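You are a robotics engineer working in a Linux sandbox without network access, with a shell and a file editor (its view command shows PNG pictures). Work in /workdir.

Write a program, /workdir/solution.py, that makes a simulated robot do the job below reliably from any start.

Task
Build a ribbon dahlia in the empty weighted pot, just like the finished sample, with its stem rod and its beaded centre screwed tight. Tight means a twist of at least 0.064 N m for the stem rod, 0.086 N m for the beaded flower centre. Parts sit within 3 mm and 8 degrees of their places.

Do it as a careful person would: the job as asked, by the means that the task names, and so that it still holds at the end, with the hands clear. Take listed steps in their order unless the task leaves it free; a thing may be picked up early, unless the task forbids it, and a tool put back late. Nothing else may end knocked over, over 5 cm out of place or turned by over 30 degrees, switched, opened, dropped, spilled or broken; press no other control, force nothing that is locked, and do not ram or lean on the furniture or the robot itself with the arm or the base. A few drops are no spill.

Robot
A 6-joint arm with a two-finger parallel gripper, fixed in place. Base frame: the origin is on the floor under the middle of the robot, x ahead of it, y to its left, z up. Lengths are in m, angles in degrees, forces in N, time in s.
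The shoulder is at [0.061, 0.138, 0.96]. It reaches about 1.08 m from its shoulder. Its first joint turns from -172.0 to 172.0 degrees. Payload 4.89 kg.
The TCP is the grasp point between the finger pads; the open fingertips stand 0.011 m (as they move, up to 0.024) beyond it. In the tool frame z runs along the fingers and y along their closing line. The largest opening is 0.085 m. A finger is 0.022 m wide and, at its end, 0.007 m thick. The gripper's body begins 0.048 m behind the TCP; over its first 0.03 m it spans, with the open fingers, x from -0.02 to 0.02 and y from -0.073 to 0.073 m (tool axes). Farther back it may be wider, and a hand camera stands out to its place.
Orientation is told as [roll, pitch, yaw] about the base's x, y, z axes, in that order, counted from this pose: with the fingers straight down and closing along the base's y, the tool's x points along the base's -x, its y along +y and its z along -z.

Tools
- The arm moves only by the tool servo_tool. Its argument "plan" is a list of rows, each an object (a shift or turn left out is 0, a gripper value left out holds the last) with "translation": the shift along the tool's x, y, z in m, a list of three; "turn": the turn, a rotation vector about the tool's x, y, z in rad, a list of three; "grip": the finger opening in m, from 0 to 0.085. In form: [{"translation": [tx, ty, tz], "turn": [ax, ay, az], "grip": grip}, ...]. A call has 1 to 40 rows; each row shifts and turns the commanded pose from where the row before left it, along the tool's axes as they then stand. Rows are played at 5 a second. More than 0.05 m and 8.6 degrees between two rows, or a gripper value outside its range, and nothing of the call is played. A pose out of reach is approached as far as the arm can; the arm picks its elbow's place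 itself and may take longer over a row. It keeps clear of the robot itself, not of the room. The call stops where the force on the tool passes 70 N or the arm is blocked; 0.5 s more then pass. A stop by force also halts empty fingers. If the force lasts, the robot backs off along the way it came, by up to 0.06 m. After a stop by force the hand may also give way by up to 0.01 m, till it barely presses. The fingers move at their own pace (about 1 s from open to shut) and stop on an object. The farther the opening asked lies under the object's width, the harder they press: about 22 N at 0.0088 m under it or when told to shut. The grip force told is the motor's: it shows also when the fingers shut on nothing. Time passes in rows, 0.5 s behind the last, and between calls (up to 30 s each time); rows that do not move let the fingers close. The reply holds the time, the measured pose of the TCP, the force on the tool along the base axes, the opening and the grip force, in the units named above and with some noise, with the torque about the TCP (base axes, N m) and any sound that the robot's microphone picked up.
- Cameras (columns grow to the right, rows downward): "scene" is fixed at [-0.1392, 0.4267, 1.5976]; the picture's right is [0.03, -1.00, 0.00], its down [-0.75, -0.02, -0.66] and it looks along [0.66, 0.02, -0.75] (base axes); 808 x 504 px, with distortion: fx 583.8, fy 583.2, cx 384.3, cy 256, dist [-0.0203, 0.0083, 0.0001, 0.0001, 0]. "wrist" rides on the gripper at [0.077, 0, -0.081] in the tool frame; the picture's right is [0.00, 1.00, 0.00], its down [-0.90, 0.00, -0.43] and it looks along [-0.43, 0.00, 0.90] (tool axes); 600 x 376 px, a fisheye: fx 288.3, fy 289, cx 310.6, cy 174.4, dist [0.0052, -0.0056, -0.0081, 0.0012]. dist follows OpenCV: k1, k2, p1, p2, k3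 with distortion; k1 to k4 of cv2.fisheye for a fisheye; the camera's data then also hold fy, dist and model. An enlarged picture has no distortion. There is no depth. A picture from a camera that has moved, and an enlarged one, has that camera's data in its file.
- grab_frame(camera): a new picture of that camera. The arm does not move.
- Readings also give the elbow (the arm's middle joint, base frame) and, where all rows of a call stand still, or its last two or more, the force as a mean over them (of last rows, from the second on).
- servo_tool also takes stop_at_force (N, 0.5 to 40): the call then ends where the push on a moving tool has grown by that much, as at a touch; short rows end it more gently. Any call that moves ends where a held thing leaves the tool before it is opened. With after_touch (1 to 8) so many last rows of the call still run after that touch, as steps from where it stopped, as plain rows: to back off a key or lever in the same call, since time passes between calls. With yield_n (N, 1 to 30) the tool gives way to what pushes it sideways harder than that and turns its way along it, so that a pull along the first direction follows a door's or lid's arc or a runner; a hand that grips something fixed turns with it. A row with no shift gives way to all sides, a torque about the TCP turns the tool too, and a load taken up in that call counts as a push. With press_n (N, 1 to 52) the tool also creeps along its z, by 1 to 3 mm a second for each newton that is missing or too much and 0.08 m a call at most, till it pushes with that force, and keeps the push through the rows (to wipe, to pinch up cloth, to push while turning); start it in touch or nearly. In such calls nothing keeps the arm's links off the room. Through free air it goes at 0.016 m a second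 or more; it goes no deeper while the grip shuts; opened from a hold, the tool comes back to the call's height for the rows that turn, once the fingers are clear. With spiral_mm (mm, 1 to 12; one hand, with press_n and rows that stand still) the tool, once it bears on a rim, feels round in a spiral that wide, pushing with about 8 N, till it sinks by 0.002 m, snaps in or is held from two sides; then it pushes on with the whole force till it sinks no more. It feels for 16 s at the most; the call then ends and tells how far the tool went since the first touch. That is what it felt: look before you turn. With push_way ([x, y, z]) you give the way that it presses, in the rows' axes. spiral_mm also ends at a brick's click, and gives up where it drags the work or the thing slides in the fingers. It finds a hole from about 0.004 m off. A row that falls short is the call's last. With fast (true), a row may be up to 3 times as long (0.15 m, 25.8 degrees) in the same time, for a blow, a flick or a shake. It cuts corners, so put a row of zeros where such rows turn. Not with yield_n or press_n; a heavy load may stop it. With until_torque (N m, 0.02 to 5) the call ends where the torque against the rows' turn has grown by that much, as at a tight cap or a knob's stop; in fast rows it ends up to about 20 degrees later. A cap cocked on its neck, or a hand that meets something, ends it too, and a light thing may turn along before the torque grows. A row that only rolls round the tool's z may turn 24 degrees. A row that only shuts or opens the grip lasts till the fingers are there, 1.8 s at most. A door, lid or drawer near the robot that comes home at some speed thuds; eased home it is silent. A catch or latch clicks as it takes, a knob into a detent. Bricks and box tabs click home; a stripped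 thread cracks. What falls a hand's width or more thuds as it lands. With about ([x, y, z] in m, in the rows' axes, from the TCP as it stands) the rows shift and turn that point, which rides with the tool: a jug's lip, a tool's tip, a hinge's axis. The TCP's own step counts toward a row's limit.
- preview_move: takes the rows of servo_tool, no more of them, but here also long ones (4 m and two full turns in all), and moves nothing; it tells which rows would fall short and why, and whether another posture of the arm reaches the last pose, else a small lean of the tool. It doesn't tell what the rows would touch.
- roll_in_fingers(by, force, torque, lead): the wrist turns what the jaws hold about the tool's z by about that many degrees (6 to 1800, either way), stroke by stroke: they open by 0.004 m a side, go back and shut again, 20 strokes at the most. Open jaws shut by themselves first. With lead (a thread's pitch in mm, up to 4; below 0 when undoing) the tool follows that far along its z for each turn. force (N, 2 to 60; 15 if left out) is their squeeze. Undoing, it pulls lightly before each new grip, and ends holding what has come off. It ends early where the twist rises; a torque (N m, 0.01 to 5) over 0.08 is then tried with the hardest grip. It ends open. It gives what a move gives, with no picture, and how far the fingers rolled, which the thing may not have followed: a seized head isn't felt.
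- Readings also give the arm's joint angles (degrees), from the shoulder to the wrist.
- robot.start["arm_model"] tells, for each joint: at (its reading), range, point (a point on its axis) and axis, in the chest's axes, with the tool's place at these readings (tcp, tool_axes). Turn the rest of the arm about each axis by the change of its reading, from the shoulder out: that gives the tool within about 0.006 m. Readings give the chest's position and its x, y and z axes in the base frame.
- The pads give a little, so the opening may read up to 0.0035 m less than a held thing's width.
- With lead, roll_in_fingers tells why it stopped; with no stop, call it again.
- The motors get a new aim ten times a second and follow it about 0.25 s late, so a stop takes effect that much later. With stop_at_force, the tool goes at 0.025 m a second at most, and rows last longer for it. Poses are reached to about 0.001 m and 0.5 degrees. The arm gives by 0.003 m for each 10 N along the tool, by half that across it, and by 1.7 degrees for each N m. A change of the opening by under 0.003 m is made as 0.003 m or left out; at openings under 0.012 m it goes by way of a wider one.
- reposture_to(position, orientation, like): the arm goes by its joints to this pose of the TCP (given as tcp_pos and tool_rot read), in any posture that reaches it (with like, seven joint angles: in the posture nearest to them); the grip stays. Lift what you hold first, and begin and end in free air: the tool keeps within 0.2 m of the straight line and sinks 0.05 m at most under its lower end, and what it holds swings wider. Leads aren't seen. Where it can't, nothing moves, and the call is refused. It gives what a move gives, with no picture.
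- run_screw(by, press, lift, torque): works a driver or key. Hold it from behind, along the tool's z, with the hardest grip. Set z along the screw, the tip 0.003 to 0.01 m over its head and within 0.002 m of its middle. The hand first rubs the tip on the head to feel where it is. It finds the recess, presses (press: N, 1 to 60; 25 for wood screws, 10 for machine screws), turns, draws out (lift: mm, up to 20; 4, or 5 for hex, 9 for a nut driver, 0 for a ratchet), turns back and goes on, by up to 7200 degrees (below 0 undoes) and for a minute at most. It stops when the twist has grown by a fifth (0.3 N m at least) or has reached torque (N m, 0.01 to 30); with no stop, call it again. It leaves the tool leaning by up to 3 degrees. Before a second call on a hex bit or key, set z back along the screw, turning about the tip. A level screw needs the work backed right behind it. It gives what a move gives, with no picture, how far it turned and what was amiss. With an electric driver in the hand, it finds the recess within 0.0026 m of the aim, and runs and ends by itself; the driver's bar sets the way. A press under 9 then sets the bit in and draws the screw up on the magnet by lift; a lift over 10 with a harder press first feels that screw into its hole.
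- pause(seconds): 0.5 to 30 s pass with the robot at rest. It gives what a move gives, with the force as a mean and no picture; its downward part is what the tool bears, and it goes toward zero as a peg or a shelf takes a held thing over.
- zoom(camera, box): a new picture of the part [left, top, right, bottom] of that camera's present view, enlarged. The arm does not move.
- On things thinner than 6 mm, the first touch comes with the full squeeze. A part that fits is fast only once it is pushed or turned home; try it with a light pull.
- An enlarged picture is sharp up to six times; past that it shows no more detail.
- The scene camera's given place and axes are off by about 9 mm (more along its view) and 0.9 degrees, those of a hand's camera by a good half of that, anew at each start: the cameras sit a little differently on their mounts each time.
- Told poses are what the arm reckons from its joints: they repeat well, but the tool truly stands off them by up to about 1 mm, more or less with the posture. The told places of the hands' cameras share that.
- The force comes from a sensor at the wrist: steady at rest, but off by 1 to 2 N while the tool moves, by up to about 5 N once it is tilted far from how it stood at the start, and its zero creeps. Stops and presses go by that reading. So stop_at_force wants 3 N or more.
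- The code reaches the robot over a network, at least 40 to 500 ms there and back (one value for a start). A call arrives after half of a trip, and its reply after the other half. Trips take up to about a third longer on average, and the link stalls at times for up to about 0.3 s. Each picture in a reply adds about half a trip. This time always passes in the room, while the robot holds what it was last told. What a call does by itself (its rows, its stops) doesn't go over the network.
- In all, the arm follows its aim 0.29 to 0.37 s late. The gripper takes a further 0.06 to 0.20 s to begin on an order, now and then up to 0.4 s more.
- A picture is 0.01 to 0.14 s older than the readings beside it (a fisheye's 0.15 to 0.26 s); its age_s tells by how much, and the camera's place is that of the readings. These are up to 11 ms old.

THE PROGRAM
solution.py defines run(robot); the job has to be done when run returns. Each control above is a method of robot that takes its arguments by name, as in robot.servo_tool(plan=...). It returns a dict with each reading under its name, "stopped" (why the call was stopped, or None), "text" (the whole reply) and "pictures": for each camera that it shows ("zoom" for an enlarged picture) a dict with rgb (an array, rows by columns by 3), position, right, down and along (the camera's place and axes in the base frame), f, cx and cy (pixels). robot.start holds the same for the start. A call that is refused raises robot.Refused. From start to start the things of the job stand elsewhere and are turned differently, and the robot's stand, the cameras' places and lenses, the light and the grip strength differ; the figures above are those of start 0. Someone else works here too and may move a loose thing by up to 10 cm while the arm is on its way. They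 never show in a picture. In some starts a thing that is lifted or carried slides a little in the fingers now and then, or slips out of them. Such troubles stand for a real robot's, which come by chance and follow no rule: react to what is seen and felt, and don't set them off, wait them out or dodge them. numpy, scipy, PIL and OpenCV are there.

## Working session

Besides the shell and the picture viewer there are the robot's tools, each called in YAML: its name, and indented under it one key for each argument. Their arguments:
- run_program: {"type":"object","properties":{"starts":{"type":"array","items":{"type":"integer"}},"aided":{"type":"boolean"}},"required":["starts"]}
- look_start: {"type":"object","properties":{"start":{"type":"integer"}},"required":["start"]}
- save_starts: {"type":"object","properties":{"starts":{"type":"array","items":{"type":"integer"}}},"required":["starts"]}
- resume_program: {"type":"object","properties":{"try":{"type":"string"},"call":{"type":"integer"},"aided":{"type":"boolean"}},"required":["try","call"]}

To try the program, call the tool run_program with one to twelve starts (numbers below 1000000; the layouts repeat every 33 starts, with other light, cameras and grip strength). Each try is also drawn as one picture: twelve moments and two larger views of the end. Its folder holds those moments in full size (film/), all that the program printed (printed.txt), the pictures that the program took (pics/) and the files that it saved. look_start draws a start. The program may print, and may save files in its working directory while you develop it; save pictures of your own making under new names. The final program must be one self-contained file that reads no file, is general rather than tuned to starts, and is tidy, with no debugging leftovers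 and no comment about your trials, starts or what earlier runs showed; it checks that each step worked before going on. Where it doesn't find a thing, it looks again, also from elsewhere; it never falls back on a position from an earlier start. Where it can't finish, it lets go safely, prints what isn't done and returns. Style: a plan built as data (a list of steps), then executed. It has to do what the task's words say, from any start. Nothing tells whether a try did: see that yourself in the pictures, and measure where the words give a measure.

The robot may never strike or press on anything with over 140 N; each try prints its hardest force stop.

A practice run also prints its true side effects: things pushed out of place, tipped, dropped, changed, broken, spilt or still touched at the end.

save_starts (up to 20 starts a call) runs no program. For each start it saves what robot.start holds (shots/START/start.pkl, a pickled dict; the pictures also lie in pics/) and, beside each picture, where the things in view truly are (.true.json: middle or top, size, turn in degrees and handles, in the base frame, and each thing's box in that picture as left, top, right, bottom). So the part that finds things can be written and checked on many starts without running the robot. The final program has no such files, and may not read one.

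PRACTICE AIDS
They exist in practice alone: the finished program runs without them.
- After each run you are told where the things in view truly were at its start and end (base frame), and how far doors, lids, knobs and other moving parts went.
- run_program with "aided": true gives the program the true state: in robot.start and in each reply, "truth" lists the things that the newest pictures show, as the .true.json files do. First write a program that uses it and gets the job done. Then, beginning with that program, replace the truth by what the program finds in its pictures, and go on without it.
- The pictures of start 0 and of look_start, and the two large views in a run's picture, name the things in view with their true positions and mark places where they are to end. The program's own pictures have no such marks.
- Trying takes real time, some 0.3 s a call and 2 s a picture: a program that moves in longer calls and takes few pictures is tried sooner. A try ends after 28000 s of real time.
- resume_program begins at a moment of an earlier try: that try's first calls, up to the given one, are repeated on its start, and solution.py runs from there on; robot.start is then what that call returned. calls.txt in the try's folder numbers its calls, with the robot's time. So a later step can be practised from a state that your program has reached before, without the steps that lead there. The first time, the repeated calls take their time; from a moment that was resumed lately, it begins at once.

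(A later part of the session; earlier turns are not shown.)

```bash
cd /workdir && cp dev/solution_032.py solution.py; cat $(ls -d runs/* | tail -1)/log.txt | cut -c1-170
```

```text
     0 inspect     c21 su 0.95 top [650.9, 445.7, 801.1] tilt 0.2 off [-1.1, 2.6, 0.3] | stem sleeve d[0.1, -0.7] z[0.778, 0.8] tilt 0
   grasp stem sleeve  turned 0 lean 20
     2 take        c25 su 0.94 top [651.4, 446.0, 800.4] tilt 0.2 off [0.5, 0.3, -0.8] | stem sleeve d[-0.4, -1.0] z[0.778, 0.8] tilt 0
   lifted width 0.0127 held [0.1, 0.0, 12.7] [-0.34, 0.0, -0.94]
   toppled [([0.642, 0.461, 0.785], 90), ([0.682, 0.406, 0.789], 0)]
== slide the stem sleeve on the rod (call 36, t 440) pot:-62.0 rod:107.0
     3 inspect     c42 su 0.54 top [642.1, 451.4, 793.6] tilt 67.9 off [2.2, -7.3, -7.2] | stem sleeve d[-0.1, 9.6] z[0.776, 0.793] tilt 90
     5 inspect_fallen c46 su 0.92 top [642.8, 462.3, 784.9] tilt 90.0 off [2.9, 3.6, -4.9] | stem sleeve d[-0.8, -1.3] z[0.776, 0.793] tilt 90
   grasp stem sleeve FALLEN turned -102 lean 45
     7 take        c49 su 0.93 top [642.7, 462.3, 784.3] tilt 89.1 off [-0.1, -0.1, -0.5] | stem sleeve d[-0.7, -1.3] z[0.776, 0.793] tilt 90
   lifted width 0.0127 held [-11.7, 0.0, 16.4] [-0.71, 0.0, -0.71]
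     8 sight_mouth c54 su 0.78 top [594.9, 596.0, 988.8] tilt 0.1 off [0.9, 1.5, 0.0] | stem rod d[-0.9, -1.0] z[0.804, 0.988] tilt 0
     9 check_hold  c56 su 0.82 top [593.3, 595.5, 1028.0] tilt 2.9 off [-1.7, -1.0, 1.9] | stem sleeve d[1.7, 0.5] z[1.005, 1.027] tilt 180
   hold moved 2.7 stem sleeve width 0.0127 held [-11.7, 0.2, 13.7] [-0.71, 0.0, -0.71]
    [60] touch [0.5812, 0.5844, 1.013]
    [70] touch [0.5823, 0.587, 1.0129]
    [81] touch [0.5826, 0.5846, 1.0128]
    [93] touch [0.5792, 0.5872, 1.0129]
    [103] touch [0.5795, 0.5843, 1.0129]
    [113] touch [0.5814, 0.5825, 1.013]
    [123] touch [0.5794, 0.5823, 1.0111]
   felt True calls 73 depth 10.8 0.3@90 
   eased d11 1.4@-176 0.6@145
    [138] touch [0.5784, 0.5821, 0.8718]
   eased d152 3.7@26 0.3@116
    10 see_on_pot  c150 su 0.85 top [593.8, 595.8, 847.2] tilt 0.1 off [-1.0, -0.2, -1.6] | stem sleeve d[0.2, -0.8] z[0.826, 0.848] tilt 180
== slide the leaf collar on the rod (call 150, t 589) pot:-61.0 rod:107.0
    12 inspect     c156 su 0.88 top [730.0, 329.6, 792.3] tilt 0.2 off [0.5, 2.4, -0.5] | leaf collar d[0.0, -0.6] z[0.778, 0.792] tilt 0
   grasp leaf collar  turned -60 lean -0
    14 take        c159 su 0.85 top [730.3, 329.3, 791.9] tilt 0.1 off [0.3, -0.3, -0.5] | leaf collar d[-0.3, -0.3] z[0.778, 0.792] tilt 0
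   lifted width 0.014 held [-0.8, 0.0, 16.2] [0.01, 0.0, -1.0]
    15 sight_mouth c164 su 0.61 top [597.1, 595.2, 988.8] tilt 0.3 off [3.3, -0.6, 0.0] | stem rod d[-3.1, -0.2] z[0.804, 0.988] tilt 0
    16 check_hold  c166 su 0.62 top [596.8, 594.8, 1017.2] tilt 0.8 off [1.0, -0.3, -1.0] | leaf collar d[-0.8, 0.2] z[1.003, 1.018] tilt 1
    [171] touch [0.5952, 0.5956, 1.0187]
   felt True calls 11 depth 9.3 0.4@172 
   eased d9 0.1@-135
   eased d72 0.4@-21
    17 see_on_pot  c192 su 0.86 top [594.1, 595.8, 861.4] tilt 0.0 off [-3.0, 0.6, -1.4] | leaf collar d[-0.1, -0.8] z[0.848, 0.862] tilt 0
   leaves 134 wanted 129 pot:-61.0 col:-45.0 rod:107.0
    19 inspect     c199 su 0.95 top [682.2, 406.7, 801.1] tilt 0.1 off [-2.2, 2.4, 0.3] | stem sleeve d[-0.2, -0.7] z[0.778, 0.8] tilt 0
   grasp stem sleeve  turned -10 lean 20
    21 take        c204 su 0.95 top [682.5, 406.7, 800.5] tilt 0.3 off [0.3, 0.1, -0.7] | stem sleeve d[-0.5, -0.7] z[0.778, 0.8] tilt 0
   lifted width 0.0127 held [-0.5, 0.0, 13.9] [-0.34, 0.0, -0.94]
helper the arm did not get there (out of reach)
    22 inspect     c221 su 0.55 top [709.4, 415.1, 790.6] tilt 66.0 off [19.5, 2.4, -10.2] | stem sleeve d[-11.4, -4.1] z[0.776, 0.793] tilt 90
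    24 inspect     c227 su 0.52 top [778.1, 333.5, 776.4] tilt 69.8 off [5.7, -16.3, -24.4] | leaf collar d[26.9, -21.5] z[0.778, 0.792] tilt 0
    26 inspect     c235 su 0.76 top [805.2, 312.8, 792.1] tilt 9.2 off [3.2, 16.6, -8.7] | leaf collar d[-0.2, -0.8] z[0.778, 0.792] tilt 0
    28 inspect     c243 su 0.48 top [813.6, 286.4, 781.2] tilt 70.8 off [-15.2, 3.9, -19.6] | leaf collar d[-8.6, 25.6] z[0.778, 0.792] tilt 0
    30 inspect     c249 su 0.77 top [804.9, 313.1, 792.7] tilt 9.7 off [0.1, -0.9, -8.1] | leaf collar d[0.1, -1.1] z[0.778, 0.792] tilt 0
    32 inspect     c272 su 0.53 top [709.2, 415.0, 790.5] tilt 64.9 off [16.3, 5.5, -10.3] | stem sleeve d[-11.2, -4.0] z[0.776, 0.793] tilt 90
    34 inspect     c278 su 0.51 top [777.1, 332.6, 781.2] tilt 72.2 off [3.3, -18.4, -19.6] | leaf collar d[27.9, -20.6] z[0.778, 0.792] tilt 0
    36 inspect     c284 su 0.50 top [813.6, 286.3, 780.8] tilt 73.1 off [-12.8, 6.4, -20.0] | leaf collar d[-8.6, 25.7] z[0.778, 0.792] tilt 0
    38 inspect     c290 su 0.77 top [805.1, 313.1, 792.6] tilt 9.5 off [1.2, -1.4, -8.2] | leaf collar d[-0.1, -1.1] z[0.778, 0.792] tilt 0
    40 inspect     c298 su 0.45 top [418.5, 625.8, 797.8] tilt 21.4 off [1.7, -17.9, -3.0] | calyx d[1.5, -0.8] z[0.778, 0.793] tilt 0
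    42 inspect     c304 su 0.47 top [418.6, 626.2, 796.8] tilt 22.5 off [15.3, -5.5, -4.0] | calyx d[1.4, -1.2] z[0.778, 0.793] tilt 0
    44 inspect     c310 su 0.48 top [420.5, 626.0, 794.1] tilt 22.5 off [-0.9, 18.3, -6.7] | calyx d[-0.5, -1.0] z[0.778, 0.793] tilt 0
    46 inspect     c316 su 0.44 top [419.7, 625.2, 797.8] tilt 20.2 off [-16.7, -9.5, -3.0] | calyx d[0.3, -0.2] z[0.778, 0.793] tilt 0
    48 inspect     c338 su 0.51 top [708.9, 415.0, 791.4] tilt 65.5 off [8.9, 4.0, -9.4] | stem sleeve d[-10.9, -4.0] z[0.776, 0.793] tilt 90
    50 inspect     c344 su 0.52 top [777.4, 333.6, 778.9] tilt 70.2 off [3.9, -17.4, -21.9] | leaf collar d[27.6, -21.6] z[0.778, 0.792] tilt 0
    52 inspect     c350 su 0.46 top [814.5, 285.1, 781.3] tilt 73.6 off [-14.5, 3.0, -19.5] | leaf collar d[-9.5, 26.9] z[0.778, 0.792] tilt 0
    54 inspect     c356 su 0.77 top [804.8, 312.8, 792.9] tilt 8.2 off [1.3, -2.3, -7.9] | leaf collar d[0.2, -0.8] z[0.778, 0.792] tilt 0
    56 inspect     c364 su 0.49 top [421.6, 625.6, 795.2] tilt 21.8 off [-17.2, 4.5, -5.6] | calyx d[-1.6, -0.6] z[0.778, 0.793] tilt 0
    58 inspect     c370 su 0.51 top [419.9, 624.6, 796.6] tilt 23.1 off [-0.9, 17.0, -4.2] | calyx d[0.1, 0.4] z[0.778, 0.793] tilt 0
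    60 inspect     c376 su 0.48 top [418.6, 625.6, 798.3] tilt 23.1 off [1.5, -18.0, -2.5] | calyx d[1.4, -0.6] z[0.778, 0.793] tilt 0
    62 inspect     c382 su 0.49 top [418.4, 625.7, 797.6] tilt 22.8 off [14.8, -5.9, -3.2] | calyx d[1.6, -0.7] z[0.778, 0.793] tilt 0
    64 inspect     c410 su 0.55 top [709.0, 415.1, 791.2] tilt 66.2 off [9.6, 0.8, -9.6] | stem sleeve d[-11.0, -4.1] z[0.776, 0.793] tilt 90
    66 inspect     c416 su 0.53 top [778.0, 333.6, 777.3] tilt 70.5 off [3.6, -16.2, -23.5] | leaf collar d[27.0, -21.6] z[0.778, 0.792] tilt 0
    68 inspect     c422 su 0.48 top [837.0, 279.6, 788.4] tilt 66.9 off [9.3, 1.5, -12.4] | leaf collar d[-32.0, 32.4] z[0.778, 0.792] tilt 0
    70 inspect     c428 su 0.73 top [804.9, 312.9, 792.8] tilt 7.3 off [-0.4, 0.4, -8.0] | leaf collar d[0.1, -0.9] z[0.778, 0.792] tilt 0
    72 inspect     c434 su 0.31 top [888.0, 469.7, 783.6] tilt 57.7 off [-1.0, 2.4, -17.2] | sponge d[49.0, 0.3] zNone tilt None
    74 inspect     c442 su 0.50 top [419.0, 625.5, 795.6] tilt 23.7 off [14.0, 7.5, -5.2] | calyx d[1.0, -0.5] z[0.778, 0.793] tilt 0
    76 inspect     c448 su 0.51 top [419.5, 624.6, 797.0] tilt 21.9 off [-0.5, 15.6, -3.8] | calyx d[0.5, 0.4] z[0.778, 0.793] tilt 0
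    78 inspect     c454 su 0.45 top [418.6, 625.7, 798.1] tilt 21.7 off [2.0, -17.1, -2.7] | calyx d[1.4, -0.7] z[0.778, 0.793] tilt 0
    80 inspect     c460 su 0.48 top [420.9, 624.9, 796.9] tilt 22.2 off [-13.7, 7.6, -3.9] | calyx d[-0.9, 0.1] z[0.778, 0.793] tilt 0
helper no stem sleeve is to be seen
    82 inspect     c480 su 0.57 top [709.4, 415.1, 790.3] tilt 65.9 off [10.5, 0.2, -10.5] | stem sleeve d[-11.4, -4.1] z[0.776, 0.793] tilt 90
    84 inspect     c486 su 0.51 top [777.0, 332.8, 781.1] tilt 72.0 off [3.1, -17.6, -19.7] | leaf collar d[28.0, -20.8] z[0.778, 0.792] tilt 0
    86 inspect     c492 su 0.50 top [813.4, 286.0, 782.4] tilt 71.6 off [-14.0, 5.4, -18.4] | leaf collar d[-8.4, 26.0] z[0.778, 0.792] tilt 0
    88 inspect     c498 su 0.73 top [804.9, 312.9, 793.0] tilt 7.3 off [3.0, -2.2, -7.8] | leaf collar d[0.1, -0.9] z[0.778, 0.792] tilt 0
    90 inspect     c506 su 0.46 top [420.2, 625.9, 793.4] tilt 23.1 off [-0.7, 18.3, -7.4] | calyx d[-0.2, -0.9] z[0.778, 0.793] tilt 0
    92 inspect     c512 su 0.49 top [418.7, 625.9, 797.2] tilt 22.4 off [15.9, -5.7, -3.6] | calyx d[1.3, -0.9] z[0.778, 0.793] tilt 0
    94 inspect     c518 su 0.51 top [420.7, 624.8, 797.3] tilt 22.9 off [-14.9, 7.7, -3.5] | calyx d[-0.7, 0.2] z[0.778, 0.793] tilt 0
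    96 inspect     c524 su 0.46 top [420.1, 625.0, 798.5] tilt 22.8 off [-12.5, -13.1, -2.3] | calyx d[-0.1, 0.0] z[0.778, 0.793] tilt 0
    98 inspect     c546 su 0.58 top [709.4, 415.0, 790.4] tilt 67.6 off [9.2, 4.3, -10.4] | stem sleeve d[-11.4, -4.0] z[0.776, 0.793] tilt 90
   100 inspect     c552 su 0.53 top [777.3, 333.2, 779.2] tilt 70.5 off [3.6, -17.5, -21.6] | leaf collar d[27.7, -21.2] z[0.778, 0.792] tilt 0
   102 inspect     c558 su 0.48 top [813.6, 286.2, 781.4] tilt 71.3 off [-15.2, 4.1, -19.4] | leaf collar d[-8.6, 25.8] z[0.778, 0.792] tilt 0
   104 inspect     c564 su 0.76 top [805.0, 313.0, 792.9] tilt 8.9 off [0.3, -0.7, -7.9] | leaf collar d[0.0, -1.0] z[0.778, 0.792] tilt 0
   106 inspect     c572 su 0.49 top [420.0, 624.9, 796.5] tilt 22.2 off [-0.6, 17.2, -4.3] | calyx d[0.0, 0.1] z[0.778, 0.793] tilt 0
   108 inspect     c578 su 0.45 top [418.9, 626.1, 797.9] tilt 19.7 off [-1.7, -17.6, -2.9] | calyx d[1.1, -1.1] z[0.778, 0.793] tilt 0
   110 inspect     c584 su 0.51 top [418.4, 625.5, 797.6] tilt 23.1 off [15.2, -5.7, -3.2] | calyx d[1.6, -0.5] z[0.778, 0.793] tilt 0
   112 inspect     c590 su 0.50 top [421.3, 625.1, 796.2] tilt 23.2 off [-14.8, 7.4, -4.6] | calyx d[-1.3, -0.1] z[0.778, 0.793] tilt 0
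   114 inspect     c618 su 0.52 top [709.1, 415.1, 790.6] tilt 64.7 off [9.8, 4.4, -10.2] | stem sleeve d[-11.1, -4.1] z[0.776, 0.793] tilt 90
   116 inspect     c624 su 0.31 top [769.1, 352.8, 810.8] tilt 66.4 off [-3.8, 3.6, 10.0] | leaf collar d[-15.1, 22.2] z[0.778, 0.792] tilt 0
   118 inspect     c630 su 0.47 top [792.5, 381.6, 801.3] tilt 67.3 off [-1.2, 4.8, 0.5] | stem parts b d[-20.5, 0.4] z[0.76, 0.778] tilt 0
   120 inspect     c636 su 0.80 top [753.9, 375.2, 792.6] tilt 9.0 off [-2.3, 4.4, -8.2] | leaf collar d[0.1, -0.2] z[0.778, 0.792] tilt 0
   122 inspect     c642 su 0.37 top [727.4, 383.0, 786.5] tilt 66.1 off [16.7, 12.7, -14.3] | leaf collar d[26.6, -8.0] z[0.778, 0.792] tilt 0
   124 inspect     c648 su 0.37 top [906.4, 453.0, 787.5] tilt 57.2 off [17.3, -14.8, -13.3] | sponge d[30.6, 17.0] zNone tilt None
   126 inspect     c654 su 0.50 top [421.2, 625.1, 796.2] tilt 23.5 off [-13.9, 7.1, -4.6] | calyx d[-1.2, -0.1] z[0.778, 0.793] tilt 0
   128 inspect     c660 su 0.46 top [421.1, 625.2, 796.0] tilt 21.4 off [-15.5, -9.3, -4.8] | calyx d[-1.1, -0.2] z[0.778, 0.793] tilt 0
   130 inspect     c666 su 0.48 top [420.1, 625.0, 796.3] tilt 22.2 off [0.0, 16.0, -4.5] | calyx d[-0.1, 0.0] z[0.778, 0.793] tilt 0
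   132 inspect     c672 su 0.48 top [418.5, 625.8, 798.1] tilt 22.3 off [2.9, -16.2, -2.7] | calyx d[1.5, -0.8] z[0.778, 0.793] tilt 0
helper no stem sleeve is to be seen
== slide the stem sleeve on the rod (call 673, t 1367) pot:-61.0 col:-45.0 rod:107.0
   134 inspect     c692 su 0.54 top [711.2, 414.4, 787.1] tilt 61.5 off [19.6, -0.1, -13.7] | stem sleeve d[-13.2, -3.4] z[0.776, 0.793] tilt 90
   136 inspect_fallen c696 su 0.94 top [697.7, 412.0, 785.0] tilt 91.1 off [6.1, -2.5, -4.8] | stem sleeve d[0.3, -1.0] z[0.776, 0.793] tilt 90
   grasp stem sleeve FALLEN turned -11 lean 66
   138 take        c700 su 0.97 top [697.8, 411.9, 783.6] tilt 91.2 off [0.1, 0.0, -1.4] | stem sleeve d[0.2, -0.9] z[0.776, 0.793] tilt 90
!! [703 t1411] stopped in row 5: the held thing left the tool; the commanded pose is now the measured one [] [0.7031, 0.4131, 0.8566] [1.3, -0.1, -0.1] 0.0
slide the stem sleeve on the rod the arm did not get there (stopped in row 5: the held thing left the tool; the commanded pose is now the measured one)
== slide the stem sleeve on the rod (call 705, t 1414) pot:-61.0 col:-45.0 rod:107.0
   139 inspect     c711 su 0.52 top [713.2, 408.7, 787.4] tilt 63.7 off [11.3, -0.4, -13.4] | stem sleeve d[-13.2, -2.7] z[0.778, 0.791] tilt 90
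   141 inspect_fallen c715 su 0.93 top [700.0, 406.9, 784.9] tilt 91.2 off [-1.9, -2.2, -4.9] | stem sleeve d[0.0, -0.9] z[0.778, 0.791] tilt 90
   grasp stem sleeve FALLEN turned -14 lean 66
   143 take        c718 su 0.97 top [700.1, 406.9, 783.9] tilt 91.4 off [0.0, 0.0, -1.0] | stem sleeve d[-0.1, -0.9] z[0.778, 0.791] tilt 90
   lifted width 0.0127 held [-14.3, 0.0, 17.8] [-0.91, 0.0, -0.41]
   144 sight_mouth c723 su 0.71 top [598.5, 601.7, 988.8] tilt 0.1 off [4.4, 5.9, 0.0] | stem rod d[-4.5, -6.7] z[0.804, 0.988] tilt 0
   145 check_hold  c725 su 0.58 top [595.7, 599.8, 1028.0] tilt 17.7 off [-2.4, -2.1, 1.3] | stem sleeve d[2.3, 2.2] z[1.004, 1.027] tilt 1
   hold moved 4.2 stem sleeve width 0.0127 held [-14.3, -0.1, 14.4] [-0.75, 0.01, -0.66]
   146 check_hold  c727 su 0.54 top [598.7, 602.0, 1026.5] tilt 1.6 off [0.1, 0.1, 0.3] | stem sleeve d[-0.7, 0.0] z[1.001, 1.026] tilt 16
    [731] touch [0.5825, 0.5893, 1.0095]
    [741] touch [0.5836, 0.5903, 1.0112]
    [753] touch [0.5836, 0.5868, 1.0094]
    [763] touch [0.5848, 0.589, 1.0092]
    [773] touch [0.581, 0.5902, 1.0114]
    [785] touch [0.5816, 0.5873, 1.0103]
    [797] touch [0.5864, 0.5866, 1.0093]
   felt False calls 74 depth 0.1 1.8@37 
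slide the stem sleeve on the rod the stem sleeve does not go on the rod
== slide the stem sleeve on the rod (call 806, t 1532) pot:-61.0 col:-45.0 rod:107.0
   147 sight_mouth c808 su 0.82 top [594.8, 596.3, 988.8] tilt 0.1 off [-3.7, -5.5, 0.0] | stem rod d[-0.8, -1.3] z[0.804, 0.988] tilt 0
   148 check_hold  c810 su 0.54 top [594.3, 596.2, 1025.7] tilt 1.5 off [0.0, 0.1, 0.0] | stem sleeve d[-1.3, -0.2] z[1.0, 1.025] tilt 17
    [814] touch [0.5783, 0.5833, 1.0117]
    [824] touch [0.5808, 0.5851, 1.0089]
    [838] touch [0.5766, 0.5818, 1.0044]
    [850] touch [0.5767, 0.5832, 1.0096]
    [862] touch [0.5777, 0.5849, 1.009]
   felt True calls 60 depth 8.8 1.5@74 
   eased d9 0.7@102 0.7@39 0.7@171
   eased d117 2.5@66 0.9@151 0.5@146
   149 see_on_pot  c896 su 0.26 top [597.4, 597.6, 900.1] tilt 0.0 off [2.6, 1.4, 15.3] | stem rod d[-11.4, -7.6] z[0.804, 0.988] tilt 0
   151 see_on_pot  c900 su 0.72 top [586.3, 591.1, 862.1] tilt 0.0 off [-8.5, -5.1, -22.7] | leaf collar d[-0.3, -1.1] z[0.848, 0.862] tilt 0
slide the stem sleeve on the rod the stem sleeve is not on the rod
== slide the stem sleeve on the rod (call 901, t 1645) pot:-59.0 col:-38.0 rod:109.0
   153 inspect     c909 su 0.34 top [734.7, 367.3, 790.8] tilt 62.6 off [27.3, -6.9, -10.0] | leaf collar d[19.3, 7.7] z[0.778, 0.792] tilt 0
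   155 inspect_fallen c913 su 0.23 top [730.9, 375.4, 780.7] tilt 94.3 off [23.5, 1.3, -9.1] | leaf collar d[23.1, -0.4] z[0.778, 0.792] tilt 0
   157 inspect     c919 su 0.59 top [797.6, 383.0, 788.9] tilt 67.8 off [6.2, 1.4, -11.9] | stem parts b d[-25.6, -1.0] z[0.76, 0.778] tilt 0
   159 inspect_fallen c923 su 0.35 top [786.0, 374.8, 784.7] tilt 88.8 off [-5.4, -6.8, -5.1] | stem parts b d[-14.0, 7.2] z[0.76, 0.778] tilt 0
   161 inspect     c929 su 0.77 top [754.0, 375.2, 792.8] tilt 9.0 off [4.4, -1.3, -8.0] | leaf collar d[0.0, -0.2] z[0.778, 0.792] tilt 0
   163 inspect_fallen c933 su 0.34 top [752.6, 380.2, 779.6] tilt 88.3 off [3.0, 3.7, -10.2] | leaf collar d[1.4, -5.2] z[0.778, 0.792] tilt 0
   165 inspect     c943 su 0.31 top [889.9, 474.7, 785.6] tilt 2.6 off [4.7, 1.6, -15.2] | sponge d[47.1, -4.7] zNone tilt None
   167 inspect_fallen c947 su 0.24 top [874.4, 463.5, 815.6] tilt 88.5 off [-10.7, -9.6, 25.8] | sponge d[62.6, 6.5] zNone tilt None
   169 inspect     c955 su 0.44 top [419.9, 626.2, 793.1] tilt 22.7 off [15.2, 9.2, -7.7] | calyx d[0.1, -1.2] z[0.778, 0.793] tilt 0
   171 inspect_fallen c959 su 0.37 top [407.9, 626.9, 789.1] tilt 90.6 off [3.2, 9.9, -0.7] | calyx d[12.1, -1.9] z[0.778, 0.793] tilt 0
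   173 inspect     c965 su 0.49 top [418.9, 625.2, 797.1] tilt 23.0 off [-2.3, 17.3, -3.7] | calyx d[1.1, -0.2] z[0.778, 0.793] tilt 0
   175 inspect_fallen c969 su 0.37 top [413.2, 614.3, 793.3] tilt 95.0 off [-8.0, 6.3, 3.5] | calyx d[6.8, 10.7] z[0.778, 0.793] tilt 0
   177 inspect     c975 su 0.45 top [420.0, 624.9, 796.1] tilt 23.6 off [-16.2, 7.9, -4.7] | calyx d[0.0, 0.1] z[0.778, 0.793] tilt 0
   179 inspect_fallen c979 su 0.37 top [428.5, 615.8, 792.5] tilt 90.7 off [-7.7, -1.2, 2.7] | calyx d[-8.5, 9.2] z[0.778, 0.793] tilt 0
   181 inspect     c985 su 0.48 top [418.7, 627.3, 796.9] tilt 22.1 off [2.0, -15.2, -3.9] | calyx d[1.3, -2.3] z[0.778, 0.793] tilt 0
   183 inspect_fallen c989 su 0.47 top [412.2, 637.7, 791.0] tilt 91.6 off [-4.5, -4.8, 1.2] | calyx d[7.8, -12.7] z[0.778, 0.793] tilt 0
   185 inspect     c1008 su 0.37 top [734.5, 365.3, 789.8] tilt 65.2 off [26.7, -6.6, -11.0] | leaf collar d[19.5, 9.7] z[0.778, 0.792] tilt 0
   187 inspect_fallen c1012 su 0.23 top [714.5, 369.7, 786.0] tilt 91.6 off [6.7, -2.2, -3.8] | leaf collar d[39.5, 5.3] z[0.778, 0.792] tilt 0
   189 inspect     c1018 su 0.56 top [797.9, 383.2, 788.3] tilt 68.9 off [6.0, 2.3, -12.5] | stem parts b d[-25.9, -1.2] z[0.76, 0.778] tilt 0
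   191 inspect_fallen c1022 su 0.30 top [785.5, 374.8, 784.8] tilt 90.3 off [-6.3, -6.1, -5.0] | stem parts b d[-13.5, 7.2] z[0.76, 0.778] tilt 0
   193 inspect     c1028 su 0.83 top [753.9, 375.3, 793.1] tilt 8.5 off [-0.4, 0.4, -7.7] | leaf collar d[0.1, -0.3] z[0.778, 0.792] tilt 0
   195 inspect_fallen c1032 su 0.35 top [752.2, 378.7, 783.0] tilt 93.4 off [-2.1, 3.8, -6.8] | leaf collar d[1.8, -3.7] z[0.778, 0.792] tilt 0
   197 inspect     c1038 su 0.30 top [889.5, 474.8, 786.2] tilt 2.8 off [4.7, 0.9, -14.6] | sponge d[47.5, -4.8] zNone tilt None
   199 inspect_fallen c1042 su 0.34 top [888.7, 459.0, 759.5] tilt 86.1 off [3.9, -14.9, -30.3] | sponge d[48.3, 11.0] zNone tilt None
   201 inspect     c1048 su 0.45 top [419.2, 627.0, 796.2] tilt 21.6 off [-17.5, -7.1, -4.6] | calyx d[0.8, -2.0] z[0.778, 0.793] tilt 0
   203 inspect_fallen c1052 su 0.33 top [429.4, 616.1, 791.2] tilt 90.2 off [-7.3, -18.0, 1.4] | calyx d[-9.4, 8.9] z[0.778, 0.793] tilt 0
   205 inspect     c1058 su 0.50 top [419.1, 625.3, 796.6] tilt 22.2 off [-1.0, 16.8, -4.2] | calyx d[0.9, -0.3] z[0.778, 0.793] tilt 0
   207 inspect_fallen c1062 su 0.41 top [403.9, 619.3, 780.6] tilt 82.5 off [-16.2, 10.8, -9.2] | calyx d[16.1, 5.7] z[0.778, 0.793] tilt 0
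   209 inspect     c1068 su 0.47 top [418.6, 627.2, 797.6] tilt 22.1 off [1.8, -16.2, -3.2] | calyx d[1.4, -2.2] z[0.778, 0.793] tilt 0
   211 inspect_fallen c1072 su 0.40 top [411.9, 637.6, 791.1] tilt 95.5 off [-4.9, -5.8, 1.3] | calyx d[8.1, -12.6] z[0.778, 0.793] tilt 0
   213 inspect     c1098 su 0.36 top [734.0, 365.1, 788.3] tilt 63.3 off [25.0, -6.3, -12.5] | leaf collar d[20.0, 9.9] z[0.778, 0.792] tilt 0
   215 inspect_fallen c1102 su 0.24 top [730.1, 375.3, 781.8] tilt 95.9 off [21.1, 3.9, -8.0] | leaf collar d[23.9, -0.3] z[0.778, 0.792] tilt 0
   217 inspect     c1108 su 0.58 top [797.4, 382.9, 789.2] tilt 67.7 off [5.9, 2.4, -11.6] | stem parts b d[-25.4, -0.9] z[0.76, 0.778] tilt 0
   219 inspect_fallen c1112 su 0.36 top [785.9, 375.1, 784.2] tilt 88.3 off [-5.7, -5.3, -5.6] | stem parts b d[-13.9, 6.9] z[0.76, 0.778] tilt 0
   221 inspect     c1118 su 0.83 top [754.0, 375.4, 792.6] tilt 8.7 off [0.7, 1.1, -8.2] | leaf collar d[0.0, -0.4] z[0.778, 0.792] tilt 0
   223 inspect_fallen c1122 su 0.34 top [750.2, 375.8, 784.5] tilt 85.8 off [-3.1, 1.5, -5.3] | leaf collar d[3.8, -0.8] z[0.778, 0.792] tilt 0
   225 inspect     c1128 su 0.31 top [889.4, 474.8, 786.4] tilt 2.2 off [4.1, 1.5, -14.4] | sponge d[47.6, -4.8] zNone tilt None
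   227 inspect_fallen c1132 su 0.31 top [869.9, 461.0, 825.9] tilt 88.8 off [-15.4, -12.3, 36.1] | sponge d[67.1, 9.0] zNone tilt None
   229 inspect     c1138 su 0.49 top [419.6, 625.3, 796.8] tilt 21.4 off [-0.4, 16.8, -4.0] | calyx d[0.4, -0.3] z[0.778, 0.793] tilt 0
   231 inspect_fallen c1142 su 0.40 top [404.5, 618.8, 780.4] tilt 79.0 off [-15.5, 10.3, -9.4] | calyx d[15.5, 6.2] z[0.778, 0.793] tilt 0
   233 inspect     c1150 su 0.46 top [419.7, 626.7, 794.8] tilt 24.7 off [16.2, -4.3, -6.0] | calyx d[0.3, -1.7] z[0.778, 0.793] tilt 0
   235 inspect_fallen c1154 su 0.41 top [411.5, 637.6, 791.3] tilt 90.3 off [8.0, 6.6, 1.5] | calyx d[8.5, -12.6] z[0.778, 0.793] tilt 0
   237 inspect     c1186 su 0.34 top [735.9, 366.0, 788.2] tilt 63.2 off [26.6, -5.7, -12.6] | leaf collar d[18.1, 9.0] z[0.778, 0.792] tilt 0
   239 inspect_fallen c1190 su 0.30 top [725.7, 372.5, 780.2] tilt 84.9 off [16.4, 0.8, -9.6] | leaf collar d[28.3, 2.5] z[0.778, 0.792] tilt 0
   241 inspect     c1196 su 0.56 top [796.7, 383.4, 791.1] tilt 69.4 off [4.9, 2.7, -9.7] | stem parts b d[-24.7, -1.4] z[0.76, 0.778] tilt 0
   243 inspect_fallen c1200 su 0.35 top [785.8, 375.0, 784.9] tilt 86.9 off [-6.0, -5.7, -4.9] | stem parts b d[-13.8, 7.0] z[0.76, 0.778] tilt 0
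   245 inspect     c1206 su 0.82 top [754.0, 375.2, 792.8] tilt 8.9 off [-0.2, 0.6, -8.0] | leaf collar d[0.0, -0.2] z[0.778, 0.792] tilt 0
   247 inspect_fallen c1210 su 0.35 top [752.3, 380.2, 779.6] tilt 89.4 off [-1.9, 5.5, -10.2] | leaf collar d[1.7, -5.2] z[0.778, 0.792] tilt 0
   249 inspect     c1216 su 0.30 top [889.4, 474.7, 786.2] tilt 2.3 off [4.7, 1.1, -14.6] | sponge d[47.6, -4.7] zNone tilt None
   251 inspect_fallen c1220 su 0.29 top [874.7, 462.5, 817.6] tilt 88.8 off [-10.0, -11.1, 27.8] | sponge d[62.3, 7.5] zNone tilt None
   253 inspect     c1226 su 0.50 top [419.5, 624.9, 797.3] tilt 24.5 off [-1.2, 16.5, -3.5] | calyx d[0.5, 0.1] z[0.778, 0.793] tilt 0
   255 inspect_fallen c1230 su 0.42 top [404.5, 618.5, 782.0] tilt 80.4 off [-16.2, 10.1, -7.8] | calyx d[15.5, 6.5] z[0.778, 0.793] tilt 0
   257 inspect     c1236 su 0.45 top [418.6, 626.2, 798.2] tilt 22.8 off [-18.7, 4.3, -2.6] | calyx d[1.4, -1.2] z[0.778, 0.793] tilt 0
   259 inspect_fallen c1240 su 0.37 top [428.9, 615.8, 791.3] tilt 85.7 off [-8.3, -6.1, 1.5] | calyx d[-8.9, 9.2] z[0.778, 0.793] tilt 0
   261 inspect     c1246 su 0.50 top [418.2, 626.6, 797.8] tilt 24.9 off [11.6, -8.5, -3.0] | calyx d[1.8, -1.6] z[0.778, 0.793] tilt 0
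   263 inspect_fallen c1250 su 0.40 top [411.9, 637.5, 790.9] tilt 93.3 off [5.3, 2.4, 1.1] | calyx d[8.1, -12.5] z[0.778, 0.793] tilt 0
   265 inspect     c1256 su 0.51 top [420.1, 626.3, 794.1] tilt 29.5 off [15.0, 7.8, -6.7] | calyx d[-0.1, -1.3] z[0.778, 0.793] tilt 0
   267 inspect_fallen c1260 su 0.39 top [405.9, 623.5, 795.4] tilt 92.3 off [0.8, 4.9, 5.6] | calyx d[14.1, 1.5] z[0.778, 0.793] tilt 0
slide the stem sleeve on the rod no stem sleeve is to be seen
GAVE UP
```

```bash
cd /workdir && ls -la . src dev dev/src_032 && cmp solution.py dev/solution_032.py && echo same && wc -l solution.py src/*.py && cat build.sh
```

```text
.:
total 120
drwxr-xr-x   9 agent agent  4096 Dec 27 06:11 .
drwxr-xr-x  22 root  root   4096 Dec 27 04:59 ..
-rwxr-xr-x   1 agent agent   208 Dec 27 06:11 build.sh
drwxr-xr-x   4 agent agent  4096 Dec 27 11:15 dev
drwxr-xr-x   2 agent agent  4096 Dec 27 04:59 pics
drwxr-xr-x  79 agent agent  4096 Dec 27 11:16 runs
drwxr-xr-x 142 agent agent  4096 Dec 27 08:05 shots
-rw-r--r--   1 agent agent 81028 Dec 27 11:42 solution.py
drwxr-xr-x   2 agent agent  4096 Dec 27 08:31 src
drwxr-xr-x   3 agent agent  4096 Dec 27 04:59 start0
drwxr-xr-x   2 agent agent  4096 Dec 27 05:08 view

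dev:
total 236
drwxr-xr-x 4 agent agent  4096 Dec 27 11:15 .
drwxr-xr-x 9 agent agent  4096 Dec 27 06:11 ..
-rw-r--r-- 1 agent agent  3319 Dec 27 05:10 base0.py
-rwxr-xr-x 1 agent agent   244 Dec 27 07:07 brief.sh
-rw-r--r-- 1 agent agent  1373 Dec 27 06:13 data.py
-rw-r--r-- 1 agent agent  2640 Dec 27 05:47 h_collect.py
-rw-r--r-- 1 agent agent  1408 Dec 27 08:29 holdstat.py
-rw-r--r-- 1 agent agent   811 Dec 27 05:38 lay.py
-rw-r--r-- 1 agent agent  4150 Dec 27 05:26 m1.py
-rw-r--r-- 1 agent agent   613 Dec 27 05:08 mont.py
-rw-r--r-- 1 agent agent  1346 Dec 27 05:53 mounts.pkl
-rw-r--r-- 1 agent agent   622 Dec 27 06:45 replay.py
-rw-r--r-- 1 agent agent  2175 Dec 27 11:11 res.py
-rw-r--r-- 1 agent agent 81028 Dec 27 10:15 solution_032.py
-rw-r--r-- 1 agent agent  5213 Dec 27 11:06 spy.py
drwxr-xr-x 2 agent agent  4096 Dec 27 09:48 src_031
drwxr-xr-x 2 agent agent  4096 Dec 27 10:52 src_032
-rw-r--r-- 1 agent agent   289 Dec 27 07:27 sub.py
-rw-r--r-- 1 agent agent  1284 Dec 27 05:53 t_cal.py
-rw-r--r-- 1 agent agent  1191 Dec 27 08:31 t_clip.py
-rw-r--r-- 1 agent agent   866 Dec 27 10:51 t_cross.py
-rw-r--r-- 1 agent agent  3026 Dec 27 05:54 t_dims.py
-rw-r--r-- 1 agent agent  2616 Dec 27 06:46 t_hold.py
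-rw-r--r-- 1 agent agent   924 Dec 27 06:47 t_lead.py
-rw-r--r-- 1 agent agent  1299 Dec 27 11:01 t_leaf.py
-rw-r--r-- 1 agent agent  1700 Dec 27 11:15 t_lie.py
-rw-r--r-- 1 agent agent   470 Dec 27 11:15 t_lie2.py
-rw-r--r-- 1 agent agent  1949 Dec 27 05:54 t_map.py
-rw-r--r-- 1 agent agent   883 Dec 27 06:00 t_mask.py
-rw-r--r-- 1 agent agent   983 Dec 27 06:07 t_near.py
-rw-r--r-- 1 agent agent   902 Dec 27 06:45 t_onpot.py
-rw-r--r-- 1 agent agent  1474 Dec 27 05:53 t_parts.py
-rw-r--r-- 1 agent agent  1374 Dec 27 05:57 t_prof.py
-rw-r--r-- 1 agent agent   489 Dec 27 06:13 t_sample.py
-rw-r--r-- 1 agent agent  1317 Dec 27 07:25 t_sight.py
-rw-r--r-- 1 agent agent  1164 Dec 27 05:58 t_spot.py
-rw-r--r-- 1 agent agent   410 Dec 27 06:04 t_tilt.py
-rw-r--r-- 1 agent agent  1170 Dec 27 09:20 t_yaw.py

dev/src_032:
total 112
drwxr-xr-x 2 agent agent  4096 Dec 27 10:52 .
drwxr-xr-x 4 agent agent  4096 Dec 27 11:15 ..
-rw-r--r-- 1 agent agent  4115 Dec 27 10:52 a_geometry.py
-rw-r--r-- 1 agent agent  6129 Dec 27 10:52 b_arm.py
-rw-r--r-- 1 agent agent  3162 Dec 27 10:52 c_camera.py
-rw-r--r-- 1 agent agent 10597 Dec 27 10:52 d_outline.py
-rw-r--r-- 1 agent agent  4694 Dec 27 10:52 e_colour.py
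-rw-r--r-- 1 agent agent  6159 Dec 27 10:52 f_travel.py
-rw-r--r-- 1 agent agent  5863 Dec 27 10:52 g_parts.py
-rw-r--r-- 1 agent agent 11039 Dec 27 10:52 h_bench.py
-rw-r--r-- 1 agent agent  7042 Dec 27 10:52 i_hand.py
-rw-r--r-- 1 agent agent 20709 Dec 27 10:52 j_job.py
-rw-r--r-- 1 agent agent  1519 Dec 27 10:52 k_plan.py

src:
total 112
drwxr-xr-x 2 agent agent  4096 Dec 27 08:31 .
drwxr-xr-x 9 agent agent  4096 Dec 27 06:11 ..
-rw-r--r-- 1 agent agent  4115 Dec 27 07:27 a_geometry.py
-rw-r--r-- 1 agent agent  6129 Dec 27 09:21 b_arm.py
-rw-r--r-- 1 agent agent  3162 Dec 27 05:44 c_camera.py
-rw-r--r-- 1 agent agent 10597 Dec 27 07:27 d_outline.py
-rw-r--r-- 1 agent agent  4170 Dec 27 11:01 e_colour.py
-rw-r--r-- 1 agent agent  6159 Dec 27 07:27 f_travel.py
-rw-r--r-- 1 agent agent  7112 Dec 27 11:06 g_parts.py
-rw-r--r-- 1 agent agent 12208 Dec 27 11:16 h_bench.py
-rw-r--r-- 1 agent agent  7468 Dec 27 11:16 i_hand.py
-rw-r--r-- 1 agent agent 22794 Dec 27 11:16 j_job.py
-rw-r--r-- 1 agent agent  1914 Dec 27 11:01 k_plan.py
same
  1718 solution.py
   147 src/a_geometry.py
   141 src/b_arm.py
    74 src/c_camera.py
   208 src/d_outline.py
    77 src/e_colour.py
   124 src/f_travel.py
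   135 src/g_parts.py
   226 src/h_bench.py
   138 src/i_hand.py
   475 src/j_job.py
    54 src/k_plan.py
  3517 total
#!/bin/sh
cd /workdir
if [ "$1" = spy ]; then cat src/*.py dev/spy.py > solution.py; else cat src/*.py > solution.py; fi
python -c "import ast,sys; ast.parse(open('solution.py').read())" && wc -l solution.py
```

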